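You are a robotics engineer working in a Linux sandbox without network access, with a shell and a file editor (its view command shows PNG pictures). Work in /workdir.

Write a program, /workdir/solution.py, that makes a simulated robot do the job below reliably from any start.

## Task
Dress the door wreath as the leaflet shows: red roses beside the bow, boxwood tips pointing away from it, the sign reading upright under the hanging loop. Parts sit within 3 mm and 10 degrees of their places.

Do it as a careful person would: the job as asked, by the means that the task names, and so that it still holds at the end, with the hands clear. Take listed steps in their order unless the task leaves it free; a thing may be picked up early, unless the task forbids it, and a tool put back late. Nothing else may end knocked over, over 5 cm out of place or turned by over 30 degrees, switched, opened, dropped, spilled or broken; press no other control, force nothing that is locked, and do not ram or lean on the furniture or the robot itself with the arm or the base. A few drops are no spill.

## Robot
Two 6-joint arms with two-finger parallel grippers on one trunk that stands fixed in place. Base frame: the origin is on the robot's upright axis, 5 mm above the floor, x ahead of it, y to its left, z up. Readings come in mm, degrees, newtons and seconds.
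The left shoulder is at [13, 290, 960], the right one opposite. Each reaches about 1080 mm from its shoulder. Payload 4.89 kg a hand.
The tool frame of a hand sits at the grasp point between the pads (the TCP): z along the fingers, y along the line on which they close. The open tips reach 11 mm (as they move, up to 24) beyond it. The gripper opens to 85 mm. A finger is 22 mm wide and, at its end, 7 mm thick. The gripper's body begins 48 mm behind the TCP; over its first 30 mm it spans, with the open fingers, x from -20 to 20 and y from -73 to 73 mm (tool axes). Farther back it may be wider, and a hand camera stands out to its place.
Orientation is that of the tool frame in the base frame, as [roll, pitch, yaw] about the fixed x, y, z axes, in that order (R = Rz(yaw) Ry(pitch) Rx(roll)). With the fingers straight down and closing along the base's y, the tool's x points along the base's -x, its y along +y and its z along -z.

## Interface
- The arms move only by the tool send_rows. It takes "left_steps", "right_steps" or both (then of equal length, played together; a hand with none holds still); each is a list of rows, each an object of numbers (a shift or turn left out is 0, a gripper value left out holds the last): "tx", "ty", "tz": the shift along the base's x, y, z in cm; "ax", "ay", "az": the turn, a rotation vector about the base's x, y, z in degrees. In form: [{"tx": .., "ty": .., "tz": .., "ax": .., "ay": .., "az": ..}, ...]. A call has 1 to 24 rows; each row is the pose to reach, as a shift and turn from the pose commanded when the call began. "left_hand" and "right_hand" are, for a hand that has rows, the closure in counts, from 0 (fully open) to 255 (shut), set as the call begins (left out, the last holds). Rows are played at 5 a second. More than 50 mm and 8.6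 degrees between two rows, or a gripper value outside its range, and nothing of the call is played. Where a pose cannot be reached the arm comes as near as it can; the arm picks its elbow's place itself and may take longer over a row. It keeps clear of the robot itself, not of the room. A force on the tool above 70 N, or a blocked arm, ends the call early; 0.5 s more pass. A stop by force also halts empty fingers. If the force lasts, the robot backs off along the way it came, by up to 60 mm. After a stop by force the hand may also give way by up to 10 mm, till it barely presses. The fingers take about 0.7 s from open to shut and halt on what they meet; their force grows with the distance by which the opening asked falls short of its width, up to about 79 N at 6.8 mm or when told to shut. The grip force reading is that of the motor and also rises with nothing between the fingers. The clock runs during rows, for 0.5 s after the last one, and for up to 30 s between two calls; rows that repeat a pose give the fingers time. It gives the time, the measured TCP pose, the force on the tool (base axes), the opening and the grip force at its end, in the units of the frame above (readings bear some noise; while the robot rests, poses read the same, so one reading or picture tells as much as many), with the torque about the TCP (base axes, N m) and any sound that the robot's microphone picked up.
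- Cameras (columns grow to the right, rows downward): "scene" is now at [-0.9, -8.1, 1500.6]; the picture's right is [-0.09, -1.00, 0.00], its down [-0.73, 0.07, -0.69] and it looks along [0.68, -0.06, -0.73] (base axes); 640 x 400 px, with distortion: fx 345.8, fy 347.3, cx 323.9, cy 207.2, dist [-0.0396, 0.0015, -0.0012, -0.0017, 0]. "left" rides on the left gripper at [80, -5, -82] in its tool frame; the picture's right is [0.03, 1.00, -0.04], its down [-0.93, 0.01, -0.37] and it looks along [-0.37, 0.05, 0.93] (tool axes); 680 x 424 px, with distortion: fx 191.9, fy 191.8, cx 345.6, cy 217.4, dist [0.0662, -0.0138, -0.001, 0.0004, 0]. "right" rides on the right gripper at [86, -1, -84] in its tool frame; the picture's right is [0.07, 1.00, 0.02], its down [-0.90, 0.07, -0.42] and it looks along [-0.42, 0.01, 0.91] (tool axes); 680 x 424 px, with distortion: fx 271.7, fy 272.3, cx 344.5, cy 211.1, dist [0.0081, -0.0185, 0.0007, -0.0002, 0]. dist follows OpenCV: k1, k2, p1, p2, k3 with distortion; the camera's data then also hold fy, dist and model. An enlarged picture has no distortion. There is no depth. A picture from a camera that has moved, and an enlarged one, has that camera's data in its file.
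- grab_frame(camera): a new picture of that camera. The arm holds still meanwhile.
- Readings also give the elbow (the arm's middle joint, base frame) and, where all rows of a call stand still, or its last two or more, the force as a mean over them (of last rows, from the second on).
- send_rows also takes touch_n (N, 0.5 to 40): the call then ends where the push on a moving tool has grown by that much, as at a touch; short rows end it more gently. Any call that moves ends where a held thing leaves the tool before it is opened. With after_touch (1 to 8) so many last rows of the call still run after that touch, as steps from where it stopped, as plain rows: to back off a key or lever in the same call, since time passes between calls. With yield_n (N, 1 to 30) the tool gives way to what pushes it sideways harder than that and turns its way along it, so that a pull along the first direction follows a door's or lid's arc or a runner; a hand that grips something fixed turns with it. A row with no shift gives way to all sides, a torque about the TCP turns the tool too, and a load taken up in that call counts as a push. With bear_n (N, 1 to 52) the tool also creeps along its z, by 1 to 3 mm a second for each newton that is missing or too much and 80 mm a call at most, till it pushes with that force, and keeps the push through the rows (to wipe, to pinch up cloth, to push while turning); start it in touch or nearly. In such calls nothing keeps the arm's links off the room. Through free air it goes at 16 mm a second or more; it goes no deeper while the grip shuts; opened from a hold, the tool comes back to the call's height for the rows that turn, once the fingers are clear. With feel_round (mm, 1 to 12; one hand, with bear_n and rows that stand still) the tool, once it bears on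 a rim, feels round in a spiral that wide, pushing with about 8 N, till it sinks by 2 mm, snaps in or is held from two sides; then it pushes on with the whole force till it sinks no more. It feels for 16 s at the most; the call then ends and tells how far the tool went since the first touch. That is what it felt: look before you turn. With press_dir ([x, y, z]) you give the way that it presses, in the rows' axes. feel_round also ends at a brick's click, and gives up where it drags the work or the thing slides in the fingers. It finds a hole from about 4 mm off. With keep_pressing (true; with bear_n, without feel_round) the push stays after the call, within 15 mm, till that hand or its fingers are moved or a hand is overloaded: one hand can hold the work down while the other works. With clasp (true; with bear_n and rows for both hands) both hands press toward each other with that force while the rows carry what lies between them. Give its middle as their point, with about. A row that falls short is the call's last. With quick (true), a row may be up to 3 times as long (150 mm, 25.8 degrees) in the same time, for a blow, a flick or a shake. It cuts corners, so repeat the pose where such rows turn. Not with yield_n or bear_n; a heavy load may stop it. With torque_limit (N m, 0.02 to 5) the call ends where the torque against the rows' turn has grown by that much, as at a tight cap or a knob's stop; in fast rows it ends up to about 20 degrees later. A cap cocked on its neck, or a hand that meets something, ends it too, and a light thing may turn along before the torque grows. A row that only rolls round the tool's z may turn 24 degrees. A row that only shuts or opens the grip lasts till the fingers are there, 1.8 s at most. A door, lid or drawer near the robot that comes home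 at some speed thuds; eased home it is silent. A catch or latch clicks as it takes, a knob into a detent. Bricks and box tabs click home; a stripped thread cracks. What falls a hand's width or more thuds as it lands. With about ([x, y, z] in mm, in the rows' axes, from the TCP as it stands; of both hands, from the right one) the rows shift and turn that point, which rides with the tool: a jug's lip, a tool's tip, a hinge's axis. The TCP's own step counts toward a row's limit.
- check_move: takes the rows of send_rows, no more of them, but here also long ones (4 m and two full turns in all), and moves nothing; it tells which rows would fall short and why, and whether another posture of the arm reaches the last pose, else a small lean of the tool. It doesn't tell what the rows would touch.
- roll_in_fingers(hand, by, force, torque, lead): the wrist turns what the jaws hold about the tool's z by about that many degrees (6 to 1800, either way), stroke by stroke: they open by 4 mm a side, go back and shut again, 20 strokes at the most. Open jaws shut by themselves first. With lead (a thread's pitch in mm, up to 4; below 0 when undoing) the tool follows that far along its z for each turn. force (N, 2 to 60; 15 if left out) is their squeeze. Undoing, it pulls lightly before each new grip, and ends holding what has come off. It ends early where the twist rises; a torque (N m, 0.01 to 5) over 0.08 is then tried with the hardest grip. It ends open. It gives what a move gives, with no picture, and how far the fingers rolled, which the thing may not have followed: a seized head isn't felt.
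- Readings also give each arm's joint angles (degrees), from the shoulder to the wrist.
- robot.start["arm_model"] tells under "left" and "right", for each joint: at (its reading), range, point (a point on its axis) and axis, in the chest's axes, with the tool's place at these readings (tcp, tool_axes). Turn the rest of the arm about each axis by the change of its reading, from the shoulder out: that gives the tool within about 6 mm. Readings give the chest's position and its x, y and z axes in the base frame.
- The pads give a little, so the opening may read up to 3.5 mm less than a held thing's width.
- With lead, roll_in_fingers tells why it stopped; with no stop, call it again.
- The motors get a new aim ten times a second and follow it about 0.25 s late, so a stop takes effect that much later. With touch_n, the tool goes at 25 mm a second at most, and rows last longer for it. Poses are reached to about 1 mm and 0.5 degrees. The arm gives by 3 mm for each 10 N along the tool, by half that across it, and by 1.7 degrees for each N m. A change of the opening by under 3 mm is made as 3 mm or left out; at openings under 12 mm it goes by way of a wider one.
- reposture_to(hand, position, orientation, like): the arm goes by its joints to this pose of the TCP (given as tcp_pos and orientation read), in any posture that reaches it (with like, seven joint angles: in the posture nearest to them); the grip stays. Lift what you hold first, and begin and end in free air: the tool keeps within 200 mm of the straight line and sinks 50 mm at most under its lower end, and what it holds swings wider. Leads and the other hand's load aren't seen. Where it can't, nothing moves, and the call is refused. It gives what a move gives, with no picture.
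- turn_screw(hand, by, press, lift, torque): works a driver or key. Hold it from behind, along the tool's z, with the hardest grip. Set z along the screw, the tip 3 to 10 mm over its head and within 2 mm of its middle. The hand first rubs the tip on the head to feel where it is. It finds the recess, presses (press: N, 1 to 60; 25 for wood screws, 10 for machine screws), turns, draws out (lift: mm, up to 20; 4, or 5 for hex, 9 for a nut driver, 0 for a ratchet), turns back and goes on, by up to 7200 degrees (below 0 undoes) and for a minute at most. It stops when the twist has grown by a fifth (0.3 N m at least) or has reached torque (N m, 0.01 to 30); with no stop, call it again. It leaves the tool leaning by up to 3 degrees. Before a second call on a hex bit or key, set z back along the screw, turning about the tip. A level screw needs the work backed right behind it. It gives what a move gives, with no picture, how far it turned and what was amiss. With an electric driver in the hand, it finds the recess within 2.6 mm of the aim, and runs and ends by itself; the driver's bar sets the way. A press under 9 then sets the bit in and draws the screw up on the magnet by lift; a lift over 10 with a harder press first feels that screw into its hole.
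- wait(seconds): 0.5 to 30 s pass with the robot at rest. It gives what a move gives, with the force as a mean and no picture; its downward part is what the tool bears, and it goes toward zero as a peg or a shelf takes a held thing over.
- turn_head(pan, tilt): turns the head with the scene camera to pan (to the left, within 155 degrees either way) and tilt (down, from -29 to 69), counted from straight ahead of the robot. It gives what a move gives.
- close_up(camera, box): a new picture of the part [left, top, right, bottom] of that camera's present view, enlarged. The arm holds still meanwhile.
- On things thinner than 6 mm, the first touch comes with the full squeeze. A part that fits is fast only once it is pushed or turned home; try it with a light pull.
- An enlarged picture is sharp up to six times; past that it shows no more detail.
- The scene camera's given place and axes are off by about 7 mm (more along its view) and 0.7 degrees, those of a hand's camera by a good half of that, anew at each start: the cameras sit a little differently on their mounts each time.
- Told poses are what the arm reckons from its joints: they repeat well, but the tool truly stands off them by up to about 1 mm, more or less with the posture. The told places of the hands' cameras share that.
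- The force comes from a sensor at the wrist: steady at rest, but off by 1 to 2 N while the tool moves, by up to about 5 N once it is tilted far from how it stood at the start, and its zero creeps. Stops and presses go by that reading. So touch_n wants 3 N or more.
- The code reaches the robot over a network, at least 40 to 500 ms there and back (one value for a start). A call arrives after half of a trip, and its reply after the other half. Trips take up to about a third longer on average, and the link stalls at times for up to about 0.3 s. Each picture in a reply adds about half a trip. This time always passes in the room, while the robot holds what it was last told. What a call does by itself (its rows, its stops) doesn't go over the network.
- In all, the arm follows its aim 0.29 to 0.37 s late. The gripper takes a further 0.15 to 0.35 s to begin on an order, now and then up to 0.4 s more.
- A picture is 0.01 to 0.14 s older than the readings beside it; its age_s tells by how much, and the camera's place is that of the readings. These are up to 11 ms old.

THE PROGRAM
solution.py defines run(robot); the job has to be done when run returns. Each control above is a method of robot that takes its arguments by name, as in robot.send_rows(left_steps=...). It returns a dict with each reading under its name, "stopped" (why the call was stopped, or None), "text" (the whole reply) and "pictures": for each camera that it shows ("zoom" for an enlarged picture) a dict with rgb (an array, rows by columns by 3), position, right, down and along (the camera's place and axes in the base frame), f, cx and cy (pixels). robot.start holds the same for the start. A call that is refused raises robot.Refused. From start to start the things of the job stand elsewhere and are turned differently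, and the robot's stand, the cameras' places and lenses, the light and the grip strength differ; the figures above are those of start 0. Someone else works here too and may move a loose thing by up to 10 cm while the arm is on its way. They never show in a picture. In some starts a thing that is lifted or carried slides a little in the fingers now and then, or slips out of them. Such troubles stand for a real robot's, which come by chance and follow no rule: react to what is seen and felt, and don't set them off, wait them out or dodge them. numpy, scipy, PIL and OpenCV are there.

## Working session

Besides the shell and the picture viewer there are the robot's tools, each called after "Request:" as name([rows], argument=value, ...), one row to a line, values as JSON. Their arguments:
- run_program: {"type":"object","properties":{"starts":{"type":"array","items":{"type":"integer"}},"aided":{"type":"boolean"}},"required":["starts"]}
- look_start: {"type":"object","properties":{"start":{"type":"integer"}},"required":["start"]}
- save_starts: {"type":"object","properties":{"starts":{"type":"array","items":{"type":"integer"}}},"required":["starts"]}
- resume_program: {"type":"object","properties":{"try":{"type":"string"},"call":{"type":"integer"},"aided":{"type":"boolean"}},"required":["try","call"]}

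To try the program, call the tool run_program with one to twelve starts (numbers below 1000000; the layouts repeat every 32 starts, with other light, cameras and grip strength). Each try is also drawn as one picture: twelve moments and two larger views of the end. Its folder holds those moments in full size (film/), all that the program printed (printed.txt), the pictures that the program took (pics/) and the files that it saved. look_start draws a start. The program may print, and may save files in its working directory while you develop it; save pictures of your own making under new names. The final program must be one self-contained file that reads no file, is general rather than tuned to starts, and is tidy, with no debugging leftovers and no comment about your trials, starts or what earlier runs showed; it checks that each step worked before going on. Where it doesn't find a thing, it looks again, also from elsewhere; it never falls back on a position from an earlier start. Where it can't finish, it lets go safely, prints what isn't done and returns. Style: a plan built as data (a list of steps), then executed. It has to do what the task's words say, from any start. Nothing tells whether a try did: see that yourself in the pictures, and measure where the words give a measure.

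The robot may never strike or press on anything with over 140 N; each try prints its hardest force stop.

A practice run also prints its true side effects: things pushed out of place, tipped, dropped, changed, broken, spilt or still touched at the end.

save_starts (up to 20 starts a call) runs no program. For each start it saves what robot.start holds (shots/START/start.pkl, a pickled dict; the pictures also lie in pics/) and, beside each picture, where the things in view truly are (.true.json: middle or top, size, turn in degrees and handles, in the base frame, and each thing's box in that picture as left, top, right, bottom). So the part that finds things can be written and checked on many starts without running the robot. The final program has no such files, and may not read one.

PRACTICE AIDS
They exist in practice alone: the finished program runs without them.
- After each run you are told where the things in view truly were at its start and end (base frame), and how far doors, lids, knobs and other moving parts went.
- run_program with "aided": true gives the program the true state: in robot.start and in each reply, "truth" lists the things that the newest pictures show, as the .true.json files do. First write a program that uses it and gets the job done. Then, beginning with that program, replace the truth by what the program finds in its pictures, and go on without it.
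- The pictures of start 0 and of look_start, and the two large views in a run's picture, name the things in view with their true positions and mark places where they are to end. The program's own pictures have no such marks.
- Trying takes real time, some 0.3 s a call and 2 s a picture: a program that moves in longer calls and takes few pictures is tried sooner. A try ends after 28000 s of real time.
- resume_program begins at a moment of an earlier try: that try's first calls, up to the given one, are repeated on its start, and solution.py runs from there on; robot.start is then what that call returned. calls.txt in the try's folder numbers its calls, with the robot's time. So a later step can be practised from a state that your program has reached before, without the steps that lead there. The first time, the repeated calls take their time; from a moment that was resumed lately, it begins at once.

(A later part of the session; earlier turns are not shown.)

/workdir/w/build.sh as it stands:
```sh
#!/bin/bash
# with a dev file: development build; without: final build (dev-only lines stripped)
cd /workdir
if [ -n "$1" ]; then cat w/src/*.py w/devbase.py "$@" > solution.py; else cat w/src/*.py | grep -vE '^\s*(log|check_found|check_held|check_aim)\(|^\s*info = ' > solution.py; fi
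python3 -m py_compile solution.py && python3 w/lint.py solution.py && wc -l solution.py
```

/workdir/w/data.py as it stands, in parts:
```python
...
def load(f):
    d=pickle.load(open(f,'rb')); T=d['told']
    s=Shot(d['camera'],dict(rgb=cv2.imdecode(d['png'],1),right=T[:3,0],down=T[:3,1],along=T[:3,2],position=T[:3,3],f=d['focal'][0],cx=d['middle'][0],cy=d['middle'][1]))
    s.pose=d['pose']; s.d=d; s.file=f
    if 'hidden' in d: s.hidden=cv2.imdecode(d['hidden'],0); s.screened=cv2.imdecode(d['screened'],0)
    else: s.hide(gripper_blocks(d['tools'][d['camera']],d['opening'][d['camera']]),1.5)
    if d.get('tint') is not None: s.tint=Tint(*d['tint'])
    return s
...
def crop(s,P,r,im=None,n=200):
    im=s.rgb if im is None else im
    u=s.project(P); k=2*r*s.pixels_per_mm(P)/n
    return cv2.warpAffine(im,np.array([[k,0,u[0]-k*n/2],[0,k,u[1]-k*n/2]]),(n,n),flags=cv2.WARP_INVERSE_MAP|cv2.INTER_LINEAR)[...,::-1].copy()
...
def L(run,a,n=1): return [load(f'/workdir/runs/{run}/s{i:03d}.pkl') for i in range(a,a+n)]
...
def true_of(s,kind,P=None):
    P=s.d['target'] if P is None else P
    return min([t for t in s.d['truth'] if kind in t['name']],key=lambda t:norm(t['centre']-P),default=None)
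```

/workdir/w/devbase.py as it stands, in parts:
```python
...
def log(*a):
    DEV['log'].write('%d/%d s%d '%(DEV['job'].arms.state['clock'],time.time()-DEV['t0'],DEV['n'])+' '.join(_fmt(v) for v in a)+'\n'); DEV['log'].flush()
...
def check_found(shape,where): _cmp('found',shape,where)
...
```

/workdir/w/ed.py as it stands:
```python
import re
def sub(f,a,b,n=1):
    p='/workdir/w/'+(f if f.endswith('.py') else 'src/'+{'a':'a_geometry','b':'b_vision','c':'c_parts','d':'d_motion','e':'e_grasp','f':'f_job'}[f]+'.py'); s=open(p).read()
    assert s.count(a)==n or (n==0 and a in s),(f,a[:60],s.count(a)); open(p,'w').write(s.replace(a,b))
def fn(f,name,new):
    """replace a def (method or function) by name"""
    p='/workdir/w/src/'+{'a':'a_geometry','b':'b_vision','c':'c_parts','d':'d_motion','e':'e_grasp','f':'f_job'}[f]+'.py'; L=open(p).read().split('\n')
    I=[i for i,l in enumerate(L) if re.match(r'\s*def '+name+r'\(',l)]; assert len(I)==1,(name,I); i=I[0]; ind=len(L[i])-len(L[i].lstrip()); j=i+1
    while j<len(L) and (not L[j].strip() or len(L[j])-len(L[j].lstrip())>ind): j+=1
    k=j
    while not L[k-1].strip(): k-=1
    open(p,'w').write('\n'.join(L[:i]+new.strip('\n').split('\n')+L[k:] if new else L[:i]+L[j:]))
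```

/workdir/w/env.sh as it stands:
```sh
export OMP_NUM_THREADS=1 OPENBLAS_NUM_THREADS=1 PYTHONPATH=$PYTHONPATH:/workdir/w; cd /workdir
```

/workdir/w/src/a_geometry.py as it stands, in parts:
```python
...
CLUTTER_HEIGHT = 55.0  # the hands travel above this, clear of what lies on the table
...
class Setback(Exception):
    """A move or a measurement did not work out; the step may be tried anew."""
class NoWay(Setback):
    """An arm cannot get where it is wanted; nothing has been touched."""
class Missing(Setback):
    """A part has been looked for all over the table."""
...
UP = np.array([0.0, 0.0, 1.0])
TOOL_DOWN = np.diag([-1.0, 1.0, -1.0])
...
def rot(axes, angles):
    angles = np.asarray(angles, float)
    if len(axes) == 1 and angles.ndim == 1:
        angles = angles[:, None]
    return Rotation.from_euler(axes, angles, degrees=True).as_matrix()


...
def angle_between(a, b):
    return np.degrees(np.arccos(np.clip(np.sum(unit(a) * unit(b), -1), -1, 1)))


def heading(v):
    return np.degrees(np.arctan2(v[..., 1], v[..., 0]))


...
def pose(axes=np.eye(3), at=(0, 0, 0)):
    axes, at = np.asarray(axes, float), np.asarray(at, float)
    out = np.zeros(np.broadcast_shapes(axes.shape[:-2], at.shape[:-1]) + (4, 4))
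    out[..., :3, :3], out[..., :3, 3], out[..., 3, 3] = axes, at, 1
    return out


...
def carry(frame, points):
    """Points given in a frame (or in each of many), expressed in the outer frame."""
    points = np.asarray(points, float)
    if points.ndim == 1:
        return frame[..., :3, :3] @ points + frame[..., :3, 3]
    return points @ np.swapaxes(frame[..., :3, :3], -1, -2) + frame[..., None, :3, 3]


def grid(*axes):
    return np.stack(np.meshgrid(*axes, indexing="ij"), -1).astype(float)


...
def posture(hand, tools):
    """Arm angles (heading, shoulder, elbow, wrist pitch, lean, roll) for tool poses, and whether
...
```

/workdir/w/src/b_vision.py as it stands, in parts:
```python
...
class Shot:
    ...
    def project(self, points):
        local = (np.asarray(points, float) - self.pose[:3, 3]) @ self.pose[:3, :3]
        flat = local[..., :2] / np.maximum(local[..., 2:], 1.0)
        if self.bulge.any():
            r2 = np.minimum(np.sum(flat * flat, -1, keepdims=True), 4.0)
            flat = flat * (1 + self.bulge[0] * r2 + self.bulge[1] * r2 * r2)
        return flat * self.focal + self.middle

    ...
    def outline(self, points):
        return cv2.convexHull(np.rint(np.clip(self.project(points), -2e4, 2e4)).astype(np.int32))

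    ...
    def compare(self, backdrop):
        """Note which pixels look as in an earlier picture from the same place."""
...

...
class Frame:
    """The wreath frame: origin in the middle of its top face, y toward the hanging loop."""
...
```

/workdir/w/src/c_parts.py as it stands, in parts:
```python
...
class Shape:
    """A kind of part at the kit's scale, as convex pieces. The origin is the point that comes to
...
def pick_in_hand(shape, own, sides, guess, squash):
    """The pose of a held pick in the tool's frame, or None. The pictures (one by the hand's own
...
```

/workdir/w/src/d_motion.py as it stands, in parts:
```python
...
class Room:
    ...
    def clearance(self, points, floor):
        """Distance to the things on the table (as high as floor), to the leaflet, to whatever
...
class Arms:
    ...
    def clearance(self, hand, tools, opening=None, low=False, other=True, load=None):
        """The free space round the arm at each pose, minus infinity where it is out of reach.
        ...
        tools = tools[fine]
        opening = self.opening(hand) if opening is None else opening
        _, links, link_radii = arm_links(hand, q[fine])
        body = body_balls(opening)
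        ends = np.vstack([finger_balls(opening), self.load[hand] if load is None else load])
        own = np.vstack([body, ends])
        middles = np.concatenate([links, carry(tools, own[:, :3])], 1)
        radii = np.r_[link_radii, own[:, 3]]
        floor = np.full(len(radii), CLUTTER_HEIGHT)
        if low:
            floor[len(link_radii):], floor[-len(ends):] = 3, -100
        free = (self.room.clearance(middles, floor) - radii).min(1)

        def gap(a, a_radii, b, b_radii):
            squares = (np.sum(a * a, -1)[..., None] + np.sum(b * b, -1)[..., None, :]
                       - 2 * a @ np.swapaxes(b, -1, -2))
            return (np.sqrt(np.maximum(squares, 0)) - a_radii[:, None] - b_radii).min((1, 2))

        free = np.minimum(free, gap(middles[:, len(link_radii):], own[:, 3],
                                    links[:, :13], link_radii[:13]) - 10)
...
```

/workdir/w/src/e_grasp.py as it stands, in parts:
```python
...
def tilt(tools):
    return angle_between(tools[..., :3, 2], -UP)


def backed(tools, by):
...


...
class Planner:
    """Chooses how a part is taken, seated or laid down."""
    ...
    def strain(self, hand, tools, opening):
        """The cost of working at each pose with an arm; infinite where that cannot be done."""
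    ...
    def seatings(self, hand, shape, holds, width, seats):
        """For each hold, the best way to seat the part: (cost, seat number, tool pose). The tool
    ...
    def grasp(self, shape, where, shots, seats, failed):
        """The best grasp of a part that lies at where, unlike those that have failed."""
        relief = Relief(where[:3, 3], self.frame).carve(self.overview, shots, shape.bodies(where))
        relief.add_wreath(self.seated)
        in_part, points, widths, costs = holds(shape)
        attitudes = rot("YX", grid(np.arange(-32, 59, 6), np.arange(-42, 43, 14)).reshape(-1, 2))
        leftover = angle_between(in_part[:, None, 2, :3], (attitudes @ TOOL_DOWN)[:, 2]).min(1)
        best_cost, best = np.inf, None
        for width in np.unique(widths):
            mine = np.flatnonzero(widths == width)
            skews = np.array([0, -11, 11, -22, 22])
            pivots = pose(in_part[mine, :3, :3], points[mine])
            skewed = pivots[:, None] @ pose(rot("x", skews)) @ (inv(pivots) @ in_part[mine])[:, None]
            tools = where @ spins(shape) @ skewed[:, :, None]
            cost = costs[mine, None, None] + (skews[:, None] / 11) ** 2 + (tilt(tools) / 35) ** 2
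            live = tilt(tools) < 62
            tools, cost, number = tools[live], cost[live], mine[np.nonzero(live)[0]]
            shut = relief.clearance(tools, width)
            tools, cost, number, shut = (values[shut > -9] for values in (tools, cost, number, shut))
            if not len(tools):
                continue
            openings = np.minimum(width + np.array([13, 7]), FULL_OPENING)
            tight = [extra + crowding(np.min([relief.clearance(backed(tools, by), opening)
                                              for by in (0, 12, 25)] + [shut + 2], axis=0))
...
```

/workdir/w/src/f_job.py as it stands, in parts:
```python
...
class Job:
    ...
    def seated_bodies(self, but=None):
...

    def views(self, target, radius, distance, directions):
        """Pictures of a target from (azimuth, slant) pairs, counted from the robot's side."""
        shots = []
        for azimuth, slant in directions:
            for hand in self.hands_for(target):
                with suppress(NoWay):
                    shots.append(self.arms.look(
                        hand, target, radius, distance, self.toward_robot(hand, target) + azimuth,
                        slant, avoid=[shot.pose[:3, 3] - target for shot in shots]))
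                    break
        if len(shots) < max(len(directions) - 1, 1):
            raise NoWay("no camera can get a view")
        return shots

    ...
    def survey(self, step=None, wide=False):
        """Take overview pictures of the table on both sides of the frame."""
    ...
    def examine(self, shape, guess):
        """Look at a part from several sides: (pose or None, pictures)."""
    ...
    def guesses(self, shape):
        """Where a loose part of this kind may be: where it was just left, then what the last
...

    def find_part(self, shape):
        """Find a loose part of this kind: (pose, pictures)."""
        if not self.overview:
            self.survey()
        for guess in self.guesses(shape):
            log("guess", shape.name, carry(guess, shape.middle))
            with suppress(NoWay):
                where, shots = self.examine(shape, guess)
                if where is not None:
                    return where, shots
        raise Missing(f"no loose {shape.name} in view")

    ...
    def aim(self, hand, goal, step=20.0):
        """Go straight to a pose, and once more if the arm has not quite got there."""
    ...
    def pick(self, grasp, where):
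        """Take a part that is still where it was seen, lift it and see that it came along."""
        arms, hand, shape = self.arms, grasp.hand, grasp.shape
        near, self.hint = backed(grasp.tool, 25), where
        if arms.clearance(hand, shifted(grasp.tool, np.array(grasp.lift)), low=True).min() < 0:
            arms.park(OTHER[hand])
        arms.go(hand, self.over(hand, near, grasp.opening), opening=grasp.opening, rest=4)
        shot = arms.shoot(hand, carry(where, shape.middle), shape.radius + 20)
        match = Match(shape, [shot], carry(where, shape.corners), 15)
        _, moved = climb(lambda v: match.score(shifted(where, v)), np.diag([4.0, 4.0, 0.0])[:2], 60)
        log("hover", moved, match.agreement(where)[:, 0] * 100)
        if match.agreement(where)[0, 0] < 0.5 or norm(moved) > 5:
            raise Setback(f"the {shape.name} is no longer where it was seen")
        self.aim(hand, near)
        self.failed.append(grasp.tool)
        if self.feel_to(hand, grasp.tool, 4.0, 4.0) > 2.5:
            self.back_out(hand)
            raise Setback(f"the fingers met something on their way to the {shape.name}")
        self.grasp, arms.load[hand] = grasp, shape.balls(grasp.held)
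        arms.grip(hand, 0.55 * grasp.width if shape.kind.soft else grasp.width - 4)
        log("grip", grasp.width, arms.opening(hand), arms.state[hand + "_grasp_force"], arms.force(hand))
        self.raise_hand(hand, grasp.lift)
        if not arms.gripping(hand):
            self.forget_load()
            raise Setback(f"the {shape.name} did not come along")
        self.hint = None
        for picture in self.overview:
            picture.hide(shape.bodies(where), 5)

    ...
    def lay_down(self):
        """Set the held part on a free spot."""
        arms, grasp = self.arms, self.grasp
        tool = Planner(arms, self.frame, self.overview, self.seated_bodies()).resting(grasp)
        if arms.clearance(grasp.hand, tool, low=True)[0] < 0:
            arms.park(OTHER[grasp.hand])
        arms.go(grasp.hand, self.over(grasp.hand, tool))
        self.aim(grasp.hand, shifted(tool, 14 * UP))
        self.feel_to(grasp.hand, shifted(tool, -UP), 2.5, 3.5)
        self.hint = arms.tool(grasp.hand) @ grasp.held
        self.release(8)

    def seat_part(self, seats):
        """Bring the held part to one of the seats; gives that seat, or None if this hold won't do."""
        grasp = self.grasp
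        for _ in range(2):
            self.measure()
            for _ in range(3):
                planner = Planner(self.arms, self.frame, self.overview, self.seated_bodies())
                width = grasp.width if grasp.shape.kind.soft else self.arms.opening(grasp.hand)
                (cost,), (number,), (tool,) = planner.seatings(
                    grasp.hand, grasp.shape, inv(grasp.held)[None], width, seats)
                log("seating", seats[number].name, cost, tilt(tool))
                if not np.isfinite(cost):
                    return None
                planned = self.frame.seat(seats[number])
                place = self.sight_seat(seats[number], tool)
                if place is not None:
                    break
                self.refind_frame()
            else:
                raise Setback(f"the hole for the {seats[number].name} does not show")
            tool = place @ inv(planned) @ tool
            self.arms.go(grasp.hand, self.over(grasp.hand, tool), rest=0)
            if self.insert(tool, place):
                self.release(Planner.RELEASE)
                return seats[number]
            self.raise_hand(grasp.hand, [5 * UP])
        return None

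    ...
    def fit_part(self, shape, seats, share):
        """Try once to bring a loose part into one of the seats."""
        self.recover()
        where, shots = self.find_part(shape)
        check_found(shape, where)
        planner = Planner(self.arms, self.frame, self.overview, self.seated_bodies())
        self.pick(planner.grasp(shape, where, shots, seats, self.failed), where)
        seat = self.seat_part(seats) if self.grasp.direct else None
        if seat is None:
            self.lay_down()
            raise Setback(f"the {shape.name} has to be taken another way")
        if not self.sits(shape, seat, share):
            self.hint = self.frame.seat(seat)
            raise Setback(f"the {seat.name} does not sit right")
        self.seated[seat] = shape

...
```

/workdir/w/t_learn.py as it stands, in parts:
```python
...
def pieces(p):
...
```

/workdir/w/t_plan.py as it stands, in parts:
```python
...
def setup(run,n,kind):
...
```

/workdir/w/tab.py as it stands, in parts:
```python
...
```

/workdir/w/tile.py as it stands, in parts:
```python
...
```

```bash
. /workdir/w/env.sh; cat > /tmp/e.py <<'E'
from ed import *
sub('e','skews = np.array([0, -11, 11, -22, 22])','skews = np.array([0, -11, 11, -22, 22, -38, 38])')
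sub('e','''            cost = costs[mine, None, None] + (skews[:, None] / 11) ** 2 + (tilt(tools) / 35) ** 2
''','''            cost = (costs[mine, None] + (skews / 11.5) ** 2 + (skews / 25) ** 8)[:, :, None]
            cost = cost + (tilt(tools) / 35) ** 2
''')
E
python /tmp/e.py; python w/t_plan.py 015_start37 144 berry 2>&1 | tail -2 | cut -c1-200; sed -n '/^def table_map/,/^def locate_pick/p' w/src/c_parts.py; python - <<'E'
import pickle,glob
print([int(f[-7:-4]) for f in sorted(glob.glob('runs/015_start37/s*.pkl')) if pickle.load(open(f,'rb'))['tag']=='survey'])
E
```

```text
    raise Setback(f"no way to take the {shape.name}")
data.Setback: no way to take the berry
def table_map(shots, layers, frame, heights, cell):
    """(points, values): what pictures agree on at some heights over the table round the frame."""
    steps = np.arange(-600, 601, cell)
    points = grid(steps, steps, frame.scale * np.array(heights)) + (*frame.middle[:2], frame.table)
    values, count = common_view(shots, layers, points)
    return points, values * np.minimum(0.1 + 0.45 * count, 1)


def spot_picks(shape, shots, frame):
    """Points where overview pictures seem to show this kind of pick, the likeliest first."""
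    cell = 4.0
    layers = [shape.blobs(shot, shot.local_density(frame.table)) for shot in shots]
    points, values = table_map(shots, layers, frame, (14, 25, 36), cell)
    inner, clear = shape.scale / cell * np.array(
        {"bow": (36, 54), "boxwood": (18, 40), "berry": (10, 18)}.get(shape.name, (15, 24)))
    score = disc_mean(values, inner) - 0.9 * disc_mean(values, clear + 3, clear)
    score *= (2.0 if shape.name == "bow" else 1.0) * ramp(norm((points - frame.middle)[..., :2]), 800, 450)
    found = []
    while len(found) < 5 and score.max() > 0.25:
        found.append(points[np.unravel_index(np.argmax(score), score.shape)])
        score[norm((points - found[-1])[..., :2]) < clear * cell] = 0
    return [pose(at=point - shape.middle) for point in found]


def spot_sign(shape, shots, frame):
    """Rough poses, either way round, of long dark green patches in overview pictures."""
    layers = [shape.layer(shot, shot.local_density(frame.table)) for shot in shots]
    points, values = table_map(shots, layers, frame, [RAIL_HEIGHT], 3.0)
    mask = cv2.morphologyEx((values[..., 0] > 0.4).astype(np.uint8), cv2.MORPH_CLOSE, disc(4))
    mask = cv2.morphologyEx(mask, cv2.MORPH_OPEN, disc(2))
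    _, labels, boxes, _ = cv2.connectedComponentsWithStats(cv2.dilate(mask, disc(4)))
    found = []
    for label in 1 + np.argsort(-boxes[1:, 4])[:3]:
        patch = points[(labels == label) & (mask > 0), 0]
        along = np.linalg.svd(patch - patch.mean(0), full_matrices=False)[2][0]
        if 120 < np.ptp(patch @ along) < 300:
            found.append(pose(rot("z", heading(along)), patch.mean(0) - shape.middle))
    return found


def locate_pick(shape, shots, guess, table):
[13, 14, 15, 16]
```

```bash
. /workdir/w/env.sh; cat > /tmp/t.py <<'E'
from t_plan import *
S,F,sh,P,W,seats=setup('015_start37',144,'berry')
c=carry(W,sh.middle)
ax=rot('ZYZ',grid(np.arange(120,240,4),np.arange(30,70,2),np.arange(0,360,20)).reshape(-1,3))@TOOL_DOWN
for back in (15,20):
    T=backed(pose(ax,c),back); q,f=posture('right',T); st=P.strain('right',T,38); ok=np.isfinite(st); print(back,f.sum(),ok.sum(),tilt(T[f]).min().round(), P.arms.clearance('right',T,38,True,False).max())
ims=[]
for s in P.overview:
    u=s.project(np.array([875,-247,765.])); 
    ims.append(cv2.resize(cv2.getRectSubPix(s.rgb[...,::-1].copy(),(110,80),tuple(map(float,u))),None,fx=3,fy=3))
cv2.imwrite('/workdir/w/a.png',np.hstack(ims))
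E
python /tmp/t.py
```

```text
locate berry [1135 -416 764] 92 [78 78 79 77] [0.0 0.0 0.0 0.0]
15 395 0 52.0 -26.819656055758173
20 1163 0 48.0 -4.021627389879086
```

View /workdir/w/a.png

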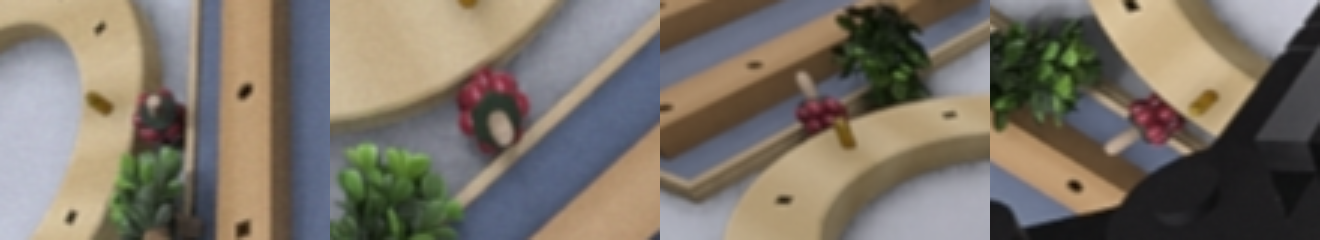

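```bash
. /workdir/w/env.sh; cat > /tmp/e.py <<'E'
from ed import *
sub('d','''        floor = np.full(len(radii), CLUTTER_HEIGHT)
        if low:
            floor[len(link_radii):], floor[-len(ends):] = 3, -100
''','''        floor = CLUTTER_HEIGHT
        if low:
            floor = np.repeat([floor - 12, 3, -100], [len(link_radii), len(body), len(ends)])
''')
sub('e','raise Setback(f"no way to take','raise NoWay(f"no way to take')
fn('f','find_part','''    def choose_part(self, shape, seats):
        """Find a loose part of this kind that can be taken: (grasp, the part's pose)."""
        if not self.overview:
            self.survey()
        for guess in self.guesses(shape):
            log("guess", shape.name, carry(guess, shape.middle))
            with suppress(NoWay):
                where, shots = self.examine(shape, guess)
                if where is not None:
                    check_found(shape, where)
                    return self.planner().grasp(shape, where, shots, seats, self.failed), where
        raise Missing(f"no loose {shape.name} in view and within reach")
''')
sub('f','''        where, shots = self.find_part(shape)
        check_found(shape, where)
        planner = Planner(self.arms, self.frame, self.overview, self.seated_bodies())
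        self.pick(planner.grasp(shape, where, shots, seats, self.failed), where)
''','''        self.pick(*self.choose_part(shape, seats))
''')
sub('f','Planner(arms, self.frame, self.overview, self.seated_bodies()).resting','self.planner().resting')
sub('f','''                planner = Planner(self.arms, self.frame, self.overview, self.seated_bodies())
''','')
sub('f','(tool,) = planner.seatings(','(tool,) = self.planner().seatings(')
sub('f','''    def views(self,''','''    def planner(self):
        return Planner(self.arms, self.frame, self.overview, self.seated_bodies())

    def views(self,''')
sub('f','''        self.aim(hand, near)
        self.failed.append(grasp.tool)
''','''        self.aim(hand, near)
''')
sub('f','''        near, self.hint = backed(grasp.tool, 25), where
''','''        near, self.hint = backed(grasp.tool, 25), where
        self.failed.append(grasp.tool)
''')
E
python /tmp/e.py; python w/t_plan.py 015_start37 144 berry 2>&1 | tail -2 | cut -c1-200; w/build.sh w/dev_full.py; for r in 33 38 46 52; do echo == $r; w/lg 015_start$r 0 3000 'SETBACK|stopped|SHORT|SOUND|changed'; done
```

```text
    raise NoWay(f"no way to take the {shape.name}")
data.NoWay: no way to take the berry
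2265 solution.py
== 33
574 s96 feel [0 0.2 3.7] [-0.2 0.3 0.2] the force on the tool changed
742 s119 feel [1.9 -3.5 11.1] [-0.5 -0.6 2] the force on the tool changed
744 s119 SETBACK the fingers met something on their way to the boxwood
836 s130 SETBACK the boxwood has to be taken another way
923 s142 feel [0.1 -0.3 7.5] [0.2 0 1.1] the force on the tool changed
931 s142 feel [-0.6 -0.2 6.7] [0.3 0 2.1] the force on the tool changed
938 s142 feel [0.1 0 14] [0.3 0.2 2.3] the force on the tool changed
947 s142 feel [0.7 -0.3 7.2] [-0.5 0.3 2.3] the force on the tool changed
956 s142 feel [0.3 0.2 13.9] [-0.3 0.2 2] the force on the tool changed
999 s149 feel [-0.2 -0.1 7.2] [0 0 1.8] the force on the tool changed
1010 s149 feel [-0.4 0.4 5.6] [0.1 0 2.2] the force on the tool changed
== 38
235 s38 feel [0.3 0.3 1.3] [-0.1 -0.2 1.5] the force on the tool changed
418 s61 SETBACK the red has to be taken another way
709 s103 feel [0.3 0 16.4] [0.4 0.1 0.8] the force on the tool changed
716 s103 feel [0.4 0.1 16.5] [0.4 0 1] the force on the tool changed
724 s103 feel [-0.2 -0.3 16.4] [0.2 0.3 0.8] the force on the tool changed
733 s103 feel [0 0 16.2] [0.1 0.2 1.1] the force on the tool changed
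738 s103 feel [-0.1 0.3 16.6] [-0.1 0.3 0.8] the force on the tool changed
992 s143 SETBACK the frame is not where it was
1119 s154 SETBACK the boxwood has to be taken another way
1207 s166 feel [0 0 5.6] [-0.1 -0.2 0.3] the force on the tool changed
== 46
227 s38 feel [0.6 -0.1 11.3] [0.3 -1.2 0] the force on the tool changed
236 s38 feel [-0.9 1 13.8] [-0.2 -0.5 0.5] the force on the tool changed
244 s38 feel [-0.5 0.4 12.2] [-0.2 -0.1 -0.2] the force on the tool changed
253 s38 feel [-0.4 -0.6 11.7] [-0.3 -0.6 0.1] the force on the tool changed
263 s38 feel [0 -0.3 2.6] [1.1 0.1 1] the force on the tool changed
555 s83 feel [0 -0.2 2.3] [0.1 0 1] the force on the tool changed
831 s121 feel [0.4 -0.6 2.5] [-0.3 1.3 -0.8] the force on the tool changed
836 s121 SETBACK the boxwood has to be taken another way
919 s133 feel [0.3 0.2 6.1] [0.4 1.6 -1] the force on the tool changed
928 s133 feel [0.2 -0.1 8.4] [0.4 1 0.3] the force on the tool changed
936 s133 feel [0 -0.5 8.1] [0.7 0.9 -0.6] the force on the tool changed
944 s133 feel [-0.2 -0.2 8.7] [0.7 1 -0.6] the force on the tool changed
983 s140 feel [0.3 0.3 4.1] [1.2 1.2 -0.2] the force on the tool changed
992 s140 feel [0.9 -0.4 6.8] [0.7 0.9 -0.7] the force on the tool changed
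1000 s140 feel [-0.1 -0.5 8.1] [1 1 -1] the force on the tool changed
1007 s140 feel [0.2 0.4 8.1] [0.4 0.2 -0.7] the force on the tool changed
1015 s140 feel [-0.1 0.2 4.3] [0.5 1.6 -0.3] the force on the tool changed
1036 s140 SETBACK the boxwood has to be taken another way
1117 s152 feel [0.3 0.5 11.2] [0.5 1.4 -1.7] the force on the tool changed
== 52
219 s38 feel [0.1 0.1 1.3] [0.3 -0.2 1.1] the force on the tool changed
320 s53 feel [0 -0.1 1.3] [0.3 -0.3 0.6] the force on the tool changed
522 s83 feel [-0.1 0.1 2.4] [-0.3 -0.5 0.4] the force on the tool changed
701 s113 feel [0.4 0 2.3] [0.4 -0.3 0.7] the force on the tool changed
774 s121 feel [0.6 0 8.4] [-2.8 -1.3 -3.7] the force on the tool changed
778 s121 SETBACK the boxwood has to be taken another way
854 s133 feel [0.4 0.6 5.2] [0.3 -0.3 0.9] the force on the tool changed
1131 s178 feel [-0.1 0.2 1.8] [-0.7 -1.1 0.1] the force on the tool changed
```

```bash
. /workdir/w/env.sh; w/lg 015_start33 850 1040 | grep -v "feel\|guess"; echo; w/lg 015_start38 660 1000 | grep -v "feel\|guess\|hover\|locate\|true found"; echo;  w/lg 015_start46 170 285 | grep -v "feel\|guess"; w/lg 015_start46 850 1135 | grep -v "feel\|guess\|hover\|locate\|true found"
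```

```text
858 s134 locate boxwood [484 137 759] 26.5 [78 83 79 85] [0 9.4 4.8 5.1]
858 s134 true found [0.3 0.4 -1.3] tilt 26.5 26 0.2
858 s134 grasp left 2.1 [1.1 2.5 0 1 2] tilt 10.5 hold 12 46.7 60 True [0 0]
867 s135 hover [0.4 -0.5 0] [82 8.4]
878 s135 grip 46.7 49.2 46.8 [-0.2 0.5 3.7]
904 s141 in hand [-0.7 -1.7 2.4] [3.4 -1.7 3.4] drift -0.1 [79 84 95 95 91] [88 86 96 96]
904 s141 true held [1.8 -0.1 1.9] tilt 10.9 16 -1.9
904 s141 seating upper left boxwood 1.8 10.8
914 s142 seat [-1.7 -0.1 0] -0.4 6 [-0.4 0.1 0]
978 s148 in hand [0 0.1 0.3] [-1.1 0.3 -0.3] drift -0.1 [79 92 96 95 85] [96 96 88 89]
978 s148 true held [-0.6 1.8 2.4] tilt 10.5 15 -1.5
978 s148 seating upper left boxwood 1.9 10.8
991 s149 seat [0.4 2.5 0] 0.8 6 [-0.4 2.1 0]
1029 s152 sits upper left boxwood [-0.8 0.3 0.4] 2.9 100 [81 81 80]

666 s96 grip 51 51 30.9 [0.3 -0.1 -0.1]
686 s102 in hand [0 -0.5 2.2] [1.9 -2.5 0.8] drift 0.3 [86 80 93 95 93] [96 96 95 96]
686 s102 true held [0 0.7 0] tilt 3.4 4 0.1
686 s102 seating upper left boxwood 0.3 3.2
702 s103 seat [-3.5 -2.2 0] 0 1 [-3.5 -2.2 0]
762 s109 in hand [5.6 0.3 -0.6] [-3.6 -0.1 0.8] drift 0.4 [85 78 95 94 96] [67 95 96 97]
762 s109 true held [0 0.6 0.3] tilt 3.3 4 -1.9
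762 s109 seating lower left boxwood 0.1 3.1
776 s110 seat [2.3 -0.3 0] 0.8 2 [1.1 -1.8 0]
800 s113 sits lower left boxwood [-1.9 -0.9 1.6] 3 100 [85 87 88]
820 s117 grasp left 7 [4.3 1.8 0 2.7 2] tilt 23.5 hold 24 69 82 True [0 0]
839 s118 grip 69 68 21.6 [1.8 0.5 1.2]
864 s124 in hand [0.4 0.6 1.7] [-1.7 14.9 -2.6] drift -0.2 [77 96 81 95 92] [91 96 95 95]
864 s124 true held [-0.8 0.7 0.9] tilt 9.4 13 2.6
864 s124 seating upper left boxwood 2.9 9.3
878 s125 seat [-0.2 0 0] 0.3 2 [-0.6 0 0]
902 s128 sits upper left boxwood [-0.5 0.4 0.9] -0.2 100 [82 82 85]
922 s132 grasp right 13.2 [5.3 3.6 0 7 2] tilt 43.2 hold 48 69 82 True [42.6 56]
943 s133 grip 69 69 30.5 [-2.6 -0.7 -0.6]
966 s139 in hand [-0.3 0.6 -1] [3.2 3.2 -1] drift 0.3 [80 88 90 93 78] [98 99 92 89]
966 s139 true held [0.2 -0.6 1] tilt 45.1 47 -0.3
966 s139 seating upper right boxwood 5.4 44.9
982 s140 seat [0 0 0] 0 0 [0 0 0]
992 s143 SETBACK the frame is not where it was
992 s143 rest 10.6 [575 175 794] tilt 46 lean 1.8

173 s31 hover [0.4 -0.1 0] [91 0]
183 s31 grip 20.1 13.2 12 [1.5 2 7.6]
205 s37 in hand [1.5 1.6 -3.9] [13.9 -12.7 -5.2] drift 0.4 [88 93 83 87 89] [80 87 81 84]
205 s37 true held [1.3 1.6 0.2] tilt 18.6 17 1.9
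205 s37 seating bow 0.6 18.5
220 s38 seat [0.2 0.3 0] -0.1 2 [-0.3 0.4 0]
279 s41 sits bow [0.3 0.3 0.3] 0.6 100 [96 94 95]
850 s125 grasp right 8.8 [5.9 1.8 0 2.8 2] tilt 8.7 hold 36 60 73 True [0 0]
872 s126 grip 60 62 33.2 [0.5 -0.7 0]
893 s132 in hand [1.6 -1.5 0.4] [-12.2 8 0.6] drift 0.5 [79 88 91 97 83] [99 98 93 84]
893 s132 true held [0.3 -1 0.9] tilt 29.8 35 -1.6
893 s132 seating upper right boxwood 5.4 30.2
903 s133 seat [-0.3 -0.4 0] 0 4 [-0.3 -0.3 0]
965 s139 in hand [0 -0.3 -0.2] [-0.5 1.2 1.5] drift 0.8 [82 82 98 91 87] [83 92 98 96]
965 s139 true held [-1.1 0.5 1.3] tilt 29 35 -3.4
965 s139 seating upper right boxwood 4.9 29.2
976 s140 seat [-0.7 0.4 0] 0.2 4 [-0.6 0.8 0]
1020 s140 rest 6.6 [652 -260 781] tilt 28.5 lean 1.6
1036 s140 SETBACK the boxwood has to be taken another way
1049 s144 grasp left 0.7 [0.4 7.2 0 0.3 2] tilt 22.4 hold 0 44.6 58 True [0 0]
1070 s145 grip 44.6 44.8 19.4 [0.9 1.2 1.3]
1092 s151 in hand [-0.5 -0.2 -0.3] [0.4 0.4 3.4] drift 0.1 [86 88 90 94 95] [87 93 93 92]
1092 s151 true held [-0.2 -0.4 0] tilt 0.5 2 -2.4
1092 s151 seating upper right boxwood 0.2 0.6
1110 s152 seat [0.1 -1 0] -0.6 2 [-0.2 -2.1 0]
```

```bash
. /workdir/w/env.sh; sed -n '/^class Match/,/^def disc_mean/p;/^def locate_pick/,$p' w/src/c_parts.py; cat w/data.py
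```

```text
class Match:
    """Scores poses of a shape by drawing it over the colours of several pictures, each cut down
    to the surroundings of some points. With squash, the shape is that much narrower along y."""
    MATERIALS = (None, "body", "curled", "plain", "wood", "dark")
    # Which of a pose's turns (about x, y, z) and shifts (along x, y, z) may change.
    LOOSE, PINCHED, UPRIGHT, FLAT = [0, 1, 2, 3, 4, 5], [1, 2, 3, 4, 5], [2, 3, 4, 5], [2, 3, 4]

    def __init__(self, shape, shots, around, margin, density=1.2, body_weight=1.0, squash=1.0):
        self.shape, self.density, self.body_weight = shape, density, body_weight
        ends = np.cumsum([0] + [len(corners) for _, corners in shape.pieces])
        self.spans = [(self.MATERIALS.index(material), slice(a, b))
                      for (material, _), a, b in zip(shape.pieces, ends, ends[1:])]
        self.middles = np.array([corners.mean(0) for _, corners in shape.pieces])
        self.views = [self.cut(shot, np.atleast_2d(around), margin, squash) for shot in shots]

    def cut(self, shot, around, margin, squash):
        density = shot.pixels_per_mm(around.mean(0))
        zoom = self.density / density
        pixels = zoom * np.clip(shot.project(around), 0, shot.size)
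        corner = pixels.min(0) - margin * self.density
        size = (np.ptp(pixels, axis=0) + 2 * margin * self.density).astype(int)
        cut = np.column_stack([zoom * np.eye(2), -corner])
        lens = np.vstack([np.column_stack([np.diag(shot.focal), shot.middle]), UP])
        matrix = np.vstack([cut, UP]) @ lens @ inv(shot.pose)[:3] * (1, squash, 1, 1)

        def crop(layer, outside=0.0):
            layer = cv2.GaussianBlur(layer.astype(np.float32), (0, 0), max(0.3 / zoom, 0.7))
            return cv2.warpAffine(layer, cut, size.tolist(), borderValue=outside)

        colours = shot.colours
        dark = np.maximum.reduce([colours[name] for name in ("dark", "paint", "leaf")])
        body, wood, dark = (2 * crop(layer) - 1
                            for layer in (self.shape.layer(shot, density), colours["wood"], dark))
        stale = crop(shot.unchanged)
        body, wood, dark = (layer - stale * np.maximum(layer + 0.3, 0) for layer in (body, wood, dark))
        wood -= 1.1 * np.maximum(cv2.morphologyEx(wood, cv2.MORPH_OPEN, disc(7.5 * self.density)), 0)
        inner = cv2.erode((body > 0).astype(np.float32), disc(2 * self.density))
        grain = cv2.GaussianBlur(crop(shot.grain) * inner, (0, 0), 1.5 * self.density)
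        grain /= cv2.GaussianBlur(inner, (0, 0), 1.5 * self.density) + 1e-3
        curl = 0.5 * inner * (2 * ramp(grain, 0.01, 0.035) - 1)
        gains = self.body_weight * np.array([0 * body, body, body + curl, body - curl, wood, dark])
        gains[self.MATERIALS.index("wood")] = wood
        gains = (gains - crop(shot.screened) * np.minimum(gains, 0)) * (1 - crop(shot.hidden, 1.0))
        return matrix, gains, np.arange(body.size).reshape(body.shape)

    def draw(self, where, view, drift=0.0):
        """For each pixel, the offset of its material's layer among the gains."""
        matrix, _, cells = view
        matrix = matrix @ where
        points = self.shape.corners @ matrix[:, :3].T + matrix[:, 3]
        pixels = points[:, :2] / np.maximum(points[:, 2:], 5) + (drift * self.density, 0)
        pixels = (16 * pixels).astype(np.int32)
        canvas = np.zeros(cells.shape, np.int32)
        for piece in np.argsort(-self.middles @ matrix[2, :3]):
            material, span = self.spans[piece]
            cv2.fillConvexPoly(canvas, cv2.convexHull(pixels[span]), material * cells.size,
                               cv2.LINE_8, 4)
        return canvas

    def score(self, where, drift=0.0):
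        return sum(view[1].take(self.draw(where, view, drift) + view[2]).sum() for view in self.views)

    def agreement(self, where, drift=0.0, material=None):
        """For each picture: how much of the drawn shape (or of one material) has the right
        colour, and how much of a band round it has the body's colour too."""
        result = []
        for view in self.views:
            _, gains, cells = view
            canvas = self.draw(where, view, drift)
            inside = canvas == self.MATERIALS.index(material) * cells.size if material else canvas > 0
            near, far = (cv2.dilate(inside.astype(np.uint8), disc(r * self.density)) for r in (2, 5))
            result.append([np.sum(values > 0.01) / max(np.sum(abs(values) > 0.01), 1)
                           for values in (gains.take(canvas + cells)[inside], gains[1][far > near])])
        return np.array(result).T

    def refine(self, where, reach=1.0, tries=200, free=LOOSE):
        """The best pose near a given one: (score, pose)."""
        pivot, angle = pose(at=self.shape.middle), min(15, 600 / self.shape.radius)
        free = [axis for axis in free if axis != 2 or not self.shape.kind.round]
        steps = reach * np.diag([angle] * 3 + [4] * 3)[free]
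        before, after = where @ pivot, inv(pivot)
        score, v = climb(lambda v: self.score(before @ nudge(v) @ after), steps, tries)
        return score, before @ nudge(v) @ after

    def settle(self, where):
        """Polish a pose; one that looks as good upright is taken to be upright."""
        for reach in (-0.4, 0.2):
            score, where = self.refine(where, reach)
        level = righted(where @ pose(at=self.shape.middle)) @ pose(at=-self.shape.middle)
        level_score, level = self.refine(level, 0.4, free=self.UPRIGHT)
        return level if level_score > self.shape.kind.upright_share * score else where

    def search(self, middle):
        """The best pose, however it is turned, with the middle near a point: (score, pose)."""
        is_round = self.shape.kind.round
        ups = direction(137.5 * np.arange(100), np.degrees(np.arccos(np.linspace(1, -1, 100))))
        axes = rot("ZY", np.column_stack([heading(ups), angle_between(ups, UP)]))
        if not is_round:
            axes = (axes[:, None] @ rot("z", np.arange(0, 360, 20))).reshape(-1, 3, 3)
        found = []
        for spacing in (40, 65):
            poses = pose(axes, middle) @ pose(at=-self.shape.middle)
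            poses = poses[np.argsort([-self.score(where) for where in poses])]
            enough = len(found) + (8 if is_round else 24)
            while len(poses) and len(found) < enough:
                found.append(self.refine(poses[0], tries=110))
                apart = (angle_between(poses[0, :3, 2], poses[:, :3, 2]) if is_round
                         else norm(turn_between(poses[0], poses)))
                poses = poses[apart > spacing]
            found.sort(key=itemgetter(0))
            middle = carry(found[-1][1], self.shape.middle)
        found = [self.refine(where, 0.7) for _, where in found[-5:]]
        return max(found, key=itemgetter(0))


def common_view(shots, layers, points):
    """The least value that the pictures show at each point, and how many of them see it."""
    values = np.array([shot.sample(np.where(shot.hidden, np.inf, layer).astype(np.float32), points,
                                   outside=np.inf) for shot, layer in zip(shots, layers)])
    count = np.isfinite(values).sum(0)
    return np.where(count > 0, values.min(0), 0), count


def disc_mean(layer, outer, inner=-1.0):
def locate_pick(shape, shots, guess, table):
    """The pose of a pick that close pictures show near a guess, or None."""
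    steps = np.arange(-60, 61, 3.0)
    near = carry(guess, shape.middle)
    points = grid(steps, steps, np.arange(2, CLUTTER_HEIGHT + 10, 3.0)) + (*near[:2], table)
    layers = [shape.blobs(shot, shot.pixels_per_mm(near)) for shot in shots]
    values, count = common_view(shots, layers, points)
    solid = values * (count >= len(shots) - 1)
    heap = ndimage.gaussian_filter(solid, shape.radius / 8, mode="constant")
    heap *= ramp(norm((points - near)[..., :2]), 110, 10)
    middle = points[np.unravel_index(np.argmax(heap), heap.shape)]
    weights = solid * (norm(points - middle) < 0.8 * shape.radius)
    if weights.sum() < 12:
        return None
    middle = np.tensordot(weights, points, 3) / weights.sum()
    match = Match(shape, shots, middle, shape.radius + 18)
    where = match.settle(match.search(middle)[1])
    cover, spill = match.agreement(where)
    log("locate", shape.name, where[:3, 3], angle_between(where[:3, 2], UP), 100 * cover, 100 * spill)
    fits = cover.mean() > shape.kind.least_cover and cover.min() > 0.45 and spill.mean() < 0.42
    return where if fits else None


def lettering(shape, shot, where):
    """How well the light and dark along the sign fit its letters, from -1 to 1."""
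    along = np.arange(-96.0, 96.1, 0.5)
    ink = np.sum([band(along, a - 0.7, a + 0.7, b - 0.7, b + 0.7) for a, b in LETTERS], axis=0)
    points = carry(where, shape.scale * grid(along, np.arange(-9, 10), [SIGN_THICKNESS])[:, :, 0])
    seen = (shot.sees(points) & (shot.sample(shot.screened, points) == 0)).all(1)
    light = shot.sample(shot.smooth[..., 0], points).max(1)[seen]
    return np.corrcoef(light, ink[seen])[0, 1] if seen.sum() > 120 else 0.0


def locate_sign(shape, shots, guess):
    """The pose of the sign near a guess, with x in its reading direction, or None."""
    match = Match(shape, shots, carry(guess, shape.corners), 45, density=0.7)
    where = match.refine(match.refine(guess, 3.0, free=Match.UPRIGHT)[1], -1.0)[1]
    match = Match(shape, shots, carry(where, shape.corners), 10, density=1.6)
    where = match.settle(where)
    cover, spill = match.agreement(where)
    reverse = where @ pose(rot("z", 180))
    lead = np.mean([lettering(shape, shot, where) - lettering(shape, shot, reverse) for shot in shots])
    log("sign", where[:3, 3], heading(where[:3, 0]), angle_between(where[:3, 2], UP), 100 * cover, 100 * spill, lead * 100)
    if cover.min() < 0.8 or spill.mean() > 0.3 or not abs(lead) > 0.1:
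        return None
    return where if lead > 0 else reverse


def sign_in_hand(shape, shot, held):
    """The pose of the held sign in the tool's frame, from the hand's own picture, or None."""
    match = Match(shape, [shot], carry(held, shape.corners), 25, density=2)
    area, held = match.refine(held, 0.5, free=Match.PINCHED)

    def merit(where):
        return match.score(where) / max(area, 1) + 0.2 * lettering(shape, shot, where)

    held = max(held @ pose(at=np.arange(-15, 16)[:, None] * (1, 0, 0)), key=merit)
    for reach in (1.0, -0.4):
        steps = reach * np.diag([0, 1, 0.5, 1, 1, 1])[Match.PINCHED]
        held = held @ nudge(climb(lambda v: merit(held @ nudge(v)), steps, 200)[1])
    log("letters", lettering(shape, shot, held) * 100)
    return held if match.agreement(held)[0, 0] > 0.8 and lettering(shape, shot, held) > 0.6 else None


def frame_under_sign(shape, shot, frame):
    """The frame, moved to where a picture shows the sign that lies on it, or None."""
    was = frame.seat(SIGN_SEAT)
    for guess in spot_sign(shape, [shot], frame):
        twist = (heading(guess[:3, 0]) - heading(was[:3, 0]) + 90) % 180 - 90
        where = pose(rot("z", twist) @ was[:3, :3], (*guess[:2, 3], was[2, 3]))
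        match = Match(shape, [shot], carry(where, shape.corners), 40)
        for reach in (2.0, -0.5):
            _, where = match.refine(where, reach, free=Match.FLAT)
        if match.agreement(where)[0, 0] > 0.8:
            return Frame(where @ inv(was) @ frame.pose, frame.scale)
    return None


def pick_in_hand(shape, own, sides, guess, squash):
    """The pose of a held pick in the tool's frame, or None. The pictures (one by the hand's own
    camera, several from the side while it rolled) have their poses in that frame; all the side
    views may be off by the same drift."""
    pivot = pose(at=shape.middle)
    around = carry(guess, shape.middle), shape.radius + 15
    match = Match(shape, [own, *sides], *around, density=1.6, body_weight=0.4, squash=squash)
    leans = [np.eye(3), *turn(25 * np.vstack([np.eye(3), -np.eye(3)]))]
    found = [match.refine(guess @ pivot @ pose(lean) @ inv(pivot), tries=130) for lean in leans]
    score, where = match.refine(max(found, key=itemgetter(0))[1], 0.7)
    other_score, other = match.search(carry(where, shape.middle))
    if other_score > 1.02 * score:
        where = other
    for reach in (-0.5, 0.2):
        _, where = match.refine(where, reach)
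    cover = match.agreement(where)[0]
    pivot = pose(at=-shape.scale * STEM_LENGTH / 2 * UP)
    match = Match(shape, sides, (where @ pivot)[:3, 3], 15, density=6, body_weight=0.15, squash=squash)
    drift = 0.0
    for reach in (1.0, -0.4, 0.15):
        before = where @ pivot
        steps = reach * np.diag([5, 5, 0, 1, 1, 1, 1])[[0, 1, 3, 4, 5, 6]]
        _, v = climb(lambda v: match.score(before @ nudge(v) @ inv(pivot), drift + v[6]), steps, 220)
        where, drift = before @ nudge(v) @ inv(pivot), drift + v[6]
    stem_cover = match.agreement(where, drift, "wood")[0]
    log("in hand", (inv(guess) @ where)[:3, 3], turn_between(guess, where), "drift", drift, 100 * cover, 100 * stem_cover)
    return where if np.median(cover) > 0.6 and np.sort(stem_cover)[1] > 0.75 else None
import sys,glob,pickle,time,os; sys.path.insert(0,'/workdir/w')
for _f in sorted(glob.glob('/workdir/w/src/*.py')): exec(compile(open(_f).read(),_f,'exec'))
from tile import tile
from tab import truth as start_truth
np.set_printoptions(precision=1,suppress=True,linewidth=170)
def load(f):
    d=pickle.load(open(f,'rb')); T=d['told']
    s=Shot(d['camera'],dict(rgb=cv2.imdecode(d['png'],1),right=T[:3,0],down=T[:3,1],along=T[:3,2],position=T[:3,3],f=d['focal'][0],cx=d['middle'][0],cy=d['middle'][1]))
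    s.pose=d['pose']; s.d=d; s.file=f
    if 'hidden' in d: s.hidden=cv2.imdecode(d['hidden'],0); s.screened=cv2.imdecode(d['screened'],0)
    else: s.hide(gripper_blocks(d['tools'][d['camera']],d['opening'][d['camera']]),1.5)
    if d.get('tint') is not None: s.tint=Tint(*d['tint'])
    return s
def shots(run):
    F=sorted(glob.glob(run+'/s[0-9]*.pkl')); S=[load(f) for f in F]
    if 'tint' not in S[-1].d:
        T={c:measure_tint([load(s.file) for s in S[3:13] if s.camera==c][:2],Frame(*S[-1].d['frame'])) for c in SIDE}
        for s in S: s.tint=T[s.camera]
    return S
def classes(s):
    C=s.colours; im=np.zeros(s.rgb.shape,np.float32)
    for n,c in dict(red=(255,0,0),leaf=(0,255,0),cream=(255,255,255),wood=(200,140,0),paint=(0,200,200),felt=(0,0,200),grey=(70,70,70),dark=(60,0,80)).items(): im+=C[n][...,None]*np.array(c)
    return np.clip(im,0,255).astype(np.uint8)
def groups(S):
    G={}
    for s in S: G.setdefault((s.d['tag'],tuple(np.round(s.d['target']))),[]).append(s)
    return G
RUNS=sorted(glob.glob('/workdir/runs/009_*')+glob.glob('/workdir/runs/010_*'))
def crop(s,P,r,im=None,n=200):
    im=s.rgb if im is None else im
    u=s.project(P); k=2*r*s.pixels_per_mm(P)/n
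    return cv2.warpAffine(im,np.array([[k,0,u[0]-k*n/2],[0,k,u[1]-k*n/2]]),(n,n),flags=cv2.WARP_INVERSE_MAP|cv2.INTER_LINEAR)[...,::-1].copy()
def case_shots(c):
    S=[load(f) for f in c['files']]
    for s in S: s.tint=Tint(*c['tint'])
    return S
def cases(kind=None): return [c for c in pickle.load(open('/workdir/w/cases.pkl','rb')) if kind in(None,c['kind'])]
def overlay(s,shape,W,r=50,n=160,im=None):
    im=(s.rgb if im is None else im).copy()
    for m,c in shape.pieces: cv2.polylines(im,[s.outline(carry(W,c))],True,dict(wood=(255,255,0),dark=(255,0,255)).get(m,(0,255,255)),1 if n>250 else 2)
    return crop(s,carry(W,shape.middle),r,im,n)
BOX=dict(red=(0,0,3),cream=(0,0,3),berry=(0,0,4.7),boxwood=(1.5,0,5.5),bow=(0,-14,5))
CORR0=dict(left=nudge(np.array([-.1,.1,-.1,4,1,9.5])),right=nudge(np.array([.13,.24,.08,-3.8,-3,-6.4])))
def old(f,cam):
    d=pickle.load(open(f,'rb')); s=Shot(cam,d['pictures']['zoom'],CORR0[cam]); s.d=d; return s
def rect(s,T,ax,k=1,z=0,r=50,n=500,step=10,im=None):
    a=np.linspace(-r,r,n); G=grid(a[::-1],a)
    P=np.zeros((n,n,3)); P[...,ax[0]]=G[...,1]; P[...,ax[1]]=G[...,0]; P[...,3-sum(ax)]=z
    u=s.project(carry(T,P.reshape(-1,3)*k)).reshape(n,n,2).astype(np.float32)
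    im=cv2.remap(s.rgb if im is None else im,u[...,0],u[...,1],cv2.INTER_LINEAR)[...,::-1].copy()
    for v in range(-200,201,step):
        for w in range(-200,201,step): cv2.circle(im,(int((v+r)*n/2/r),int((w+r)*n/2/r)),3 if v==w==0 else 1,(255,255,0),-1)
    return im
def L(run,a,n=1): return [load(f'/workdir/runs/{run}/s{i:03d}.pkl') for i in range(a,a+n)]
def _fmt(v):
    if isinstance(v,(tuple,list)) or isinstance(v,np.ndarray) and v.ndim: return '['+' '.join(_fmt(x) for x in v)+']'
    if isinstance(v,(float,np.floating,np.ndarray)): return ('%.0f' if abs(v)>=50 else '%.1f')%v
    return str(v)
def log(*a): print(*map(_fmt,a))
def seated_of(s):
    F=Frame(*s.d['frame']); return [b for t in (SIGN_SEAT,*HOLES) if t.name in s.d['seated'] for b in Shape(t.kind,F.scale).bodies(F.seat(t))]
def true_of(s,kind,P=None):
    P=s.d['target'] if P is None else P
    return min([t for t in s.d['truth'] if kind in t['name']],key=lambda t:norm(t['centre']-P),default=None)
```

```bash
. /workdir/w/env.sh; cat > w/t_hand.py <<'E'
# t_hand.py run:n ... : redo the in-hand fit whose log line said sN; pictures in a.png
import data; from data import *
def inhand(run,n):
    S=L(run,n-6,6); own=S[5]; sides=S[:4]; g=own.d['grasp']; F=Frame(*own.d['frame']); sh=Shape(g['name'],F.scale)
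    for s in sides: s.compare(S[4])
    sq=min(own.d['opening'][g['hand']]/g['width'],1) if sh.kind.soft else 1
    return sh,own,sides,g,sq
if __name__=='__main__':
  rows=[]
  for a in sys.argv[1:]:
    run,n=a.split(':'); sh,own,sides,g,sq=inhand(run,int(n)); W=pick_in_hand(sh,own,sides,g['held'],sq)
    T=own.d['tools'][g['hand']]@W; t=true_of(own,g['name']); log(angle_between(T[:3,2],UP),t['tilt'],heading(T[:3,0])-t['yaw'])
    ims=[]
    for s in sides:
        im=s.rgb.copy(); cv2.polylines(im,[s.outline(carry(W,sh.pieces[-1][1])*(1,sq,1))],True,(0,0,255),1); ims.append(crop(s,carry(W,-3*UP),17,im,240))
    rows.append(np.hstack(ims))
  cv2.imwrite('/workdir/w/a.png',np.vstack(rows))
E
python w/t_hand.py 015_start33:141 015_start46:132 015_start46:37; cat runs/01[345]*/log.txt | grep -A1 "true held" | grep -v "^--" | paste - - | sed -E 's/.*tilt ([0-9.]+) ([0-9.]+).*seating .*(boxwood|bow|rose|berries|sign).*/\3 \1 \2/' | sort | awk '{d[$1]=d[$1] sprintf(" %.0f",$2-$3)} END{for(k in d) print k,d[k]}' | cut -c1-330
```

```text
in hand [-0.7 -1.7 2.4] [3.4 -1.7 3.4] drift -0.1 [79 84 95 95 91] [88 86 96 96]
10.9 16 -1.9
in hand [1.6 -1.5 0.4] [-12.2 8.0 0.6] drift 0.5 [79 88 91 97 83] [99 98 93 84]
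29.8 35 -1.6
in hand [1.5 1.6 -3.9] [13.9 -12.7 -5.2] drift 0.4 [88 93 83 87 89] [80 87 81 84]
18.6 17 1.9
rose  -1 1 1 1 1 -0 1 0 1 1 0 2 2 1 1 -0 1 2 3 2 4 4 2 2 2 2 -1 1 1 2 1 1 2 2 3 3 4 2 -1 -2 -0 -1 -1 -1 -1 -0 1
boxwood  0 -2 1 -0 -2 1 2 2 -4 -5 3 -3 -5 -0 1 -3 -3 2 0 2 2 2 1 2 1 1 2 2 2 2 4 -5 3 -1 -6 -5 3 0 -1 -1 0 3 1 -0 1 -2 0 1 -0 -2 2 1 2 -4
bow  -1 1 0 1 2 0 0 2 2 3 0
sign  0 0 0 0 0 0 0 1 1 1 1 1 1 1 1 0 1 2
berries  0 -1 0 0 1 1 -0 1 -0 0 1 2 2 3 3 0
```

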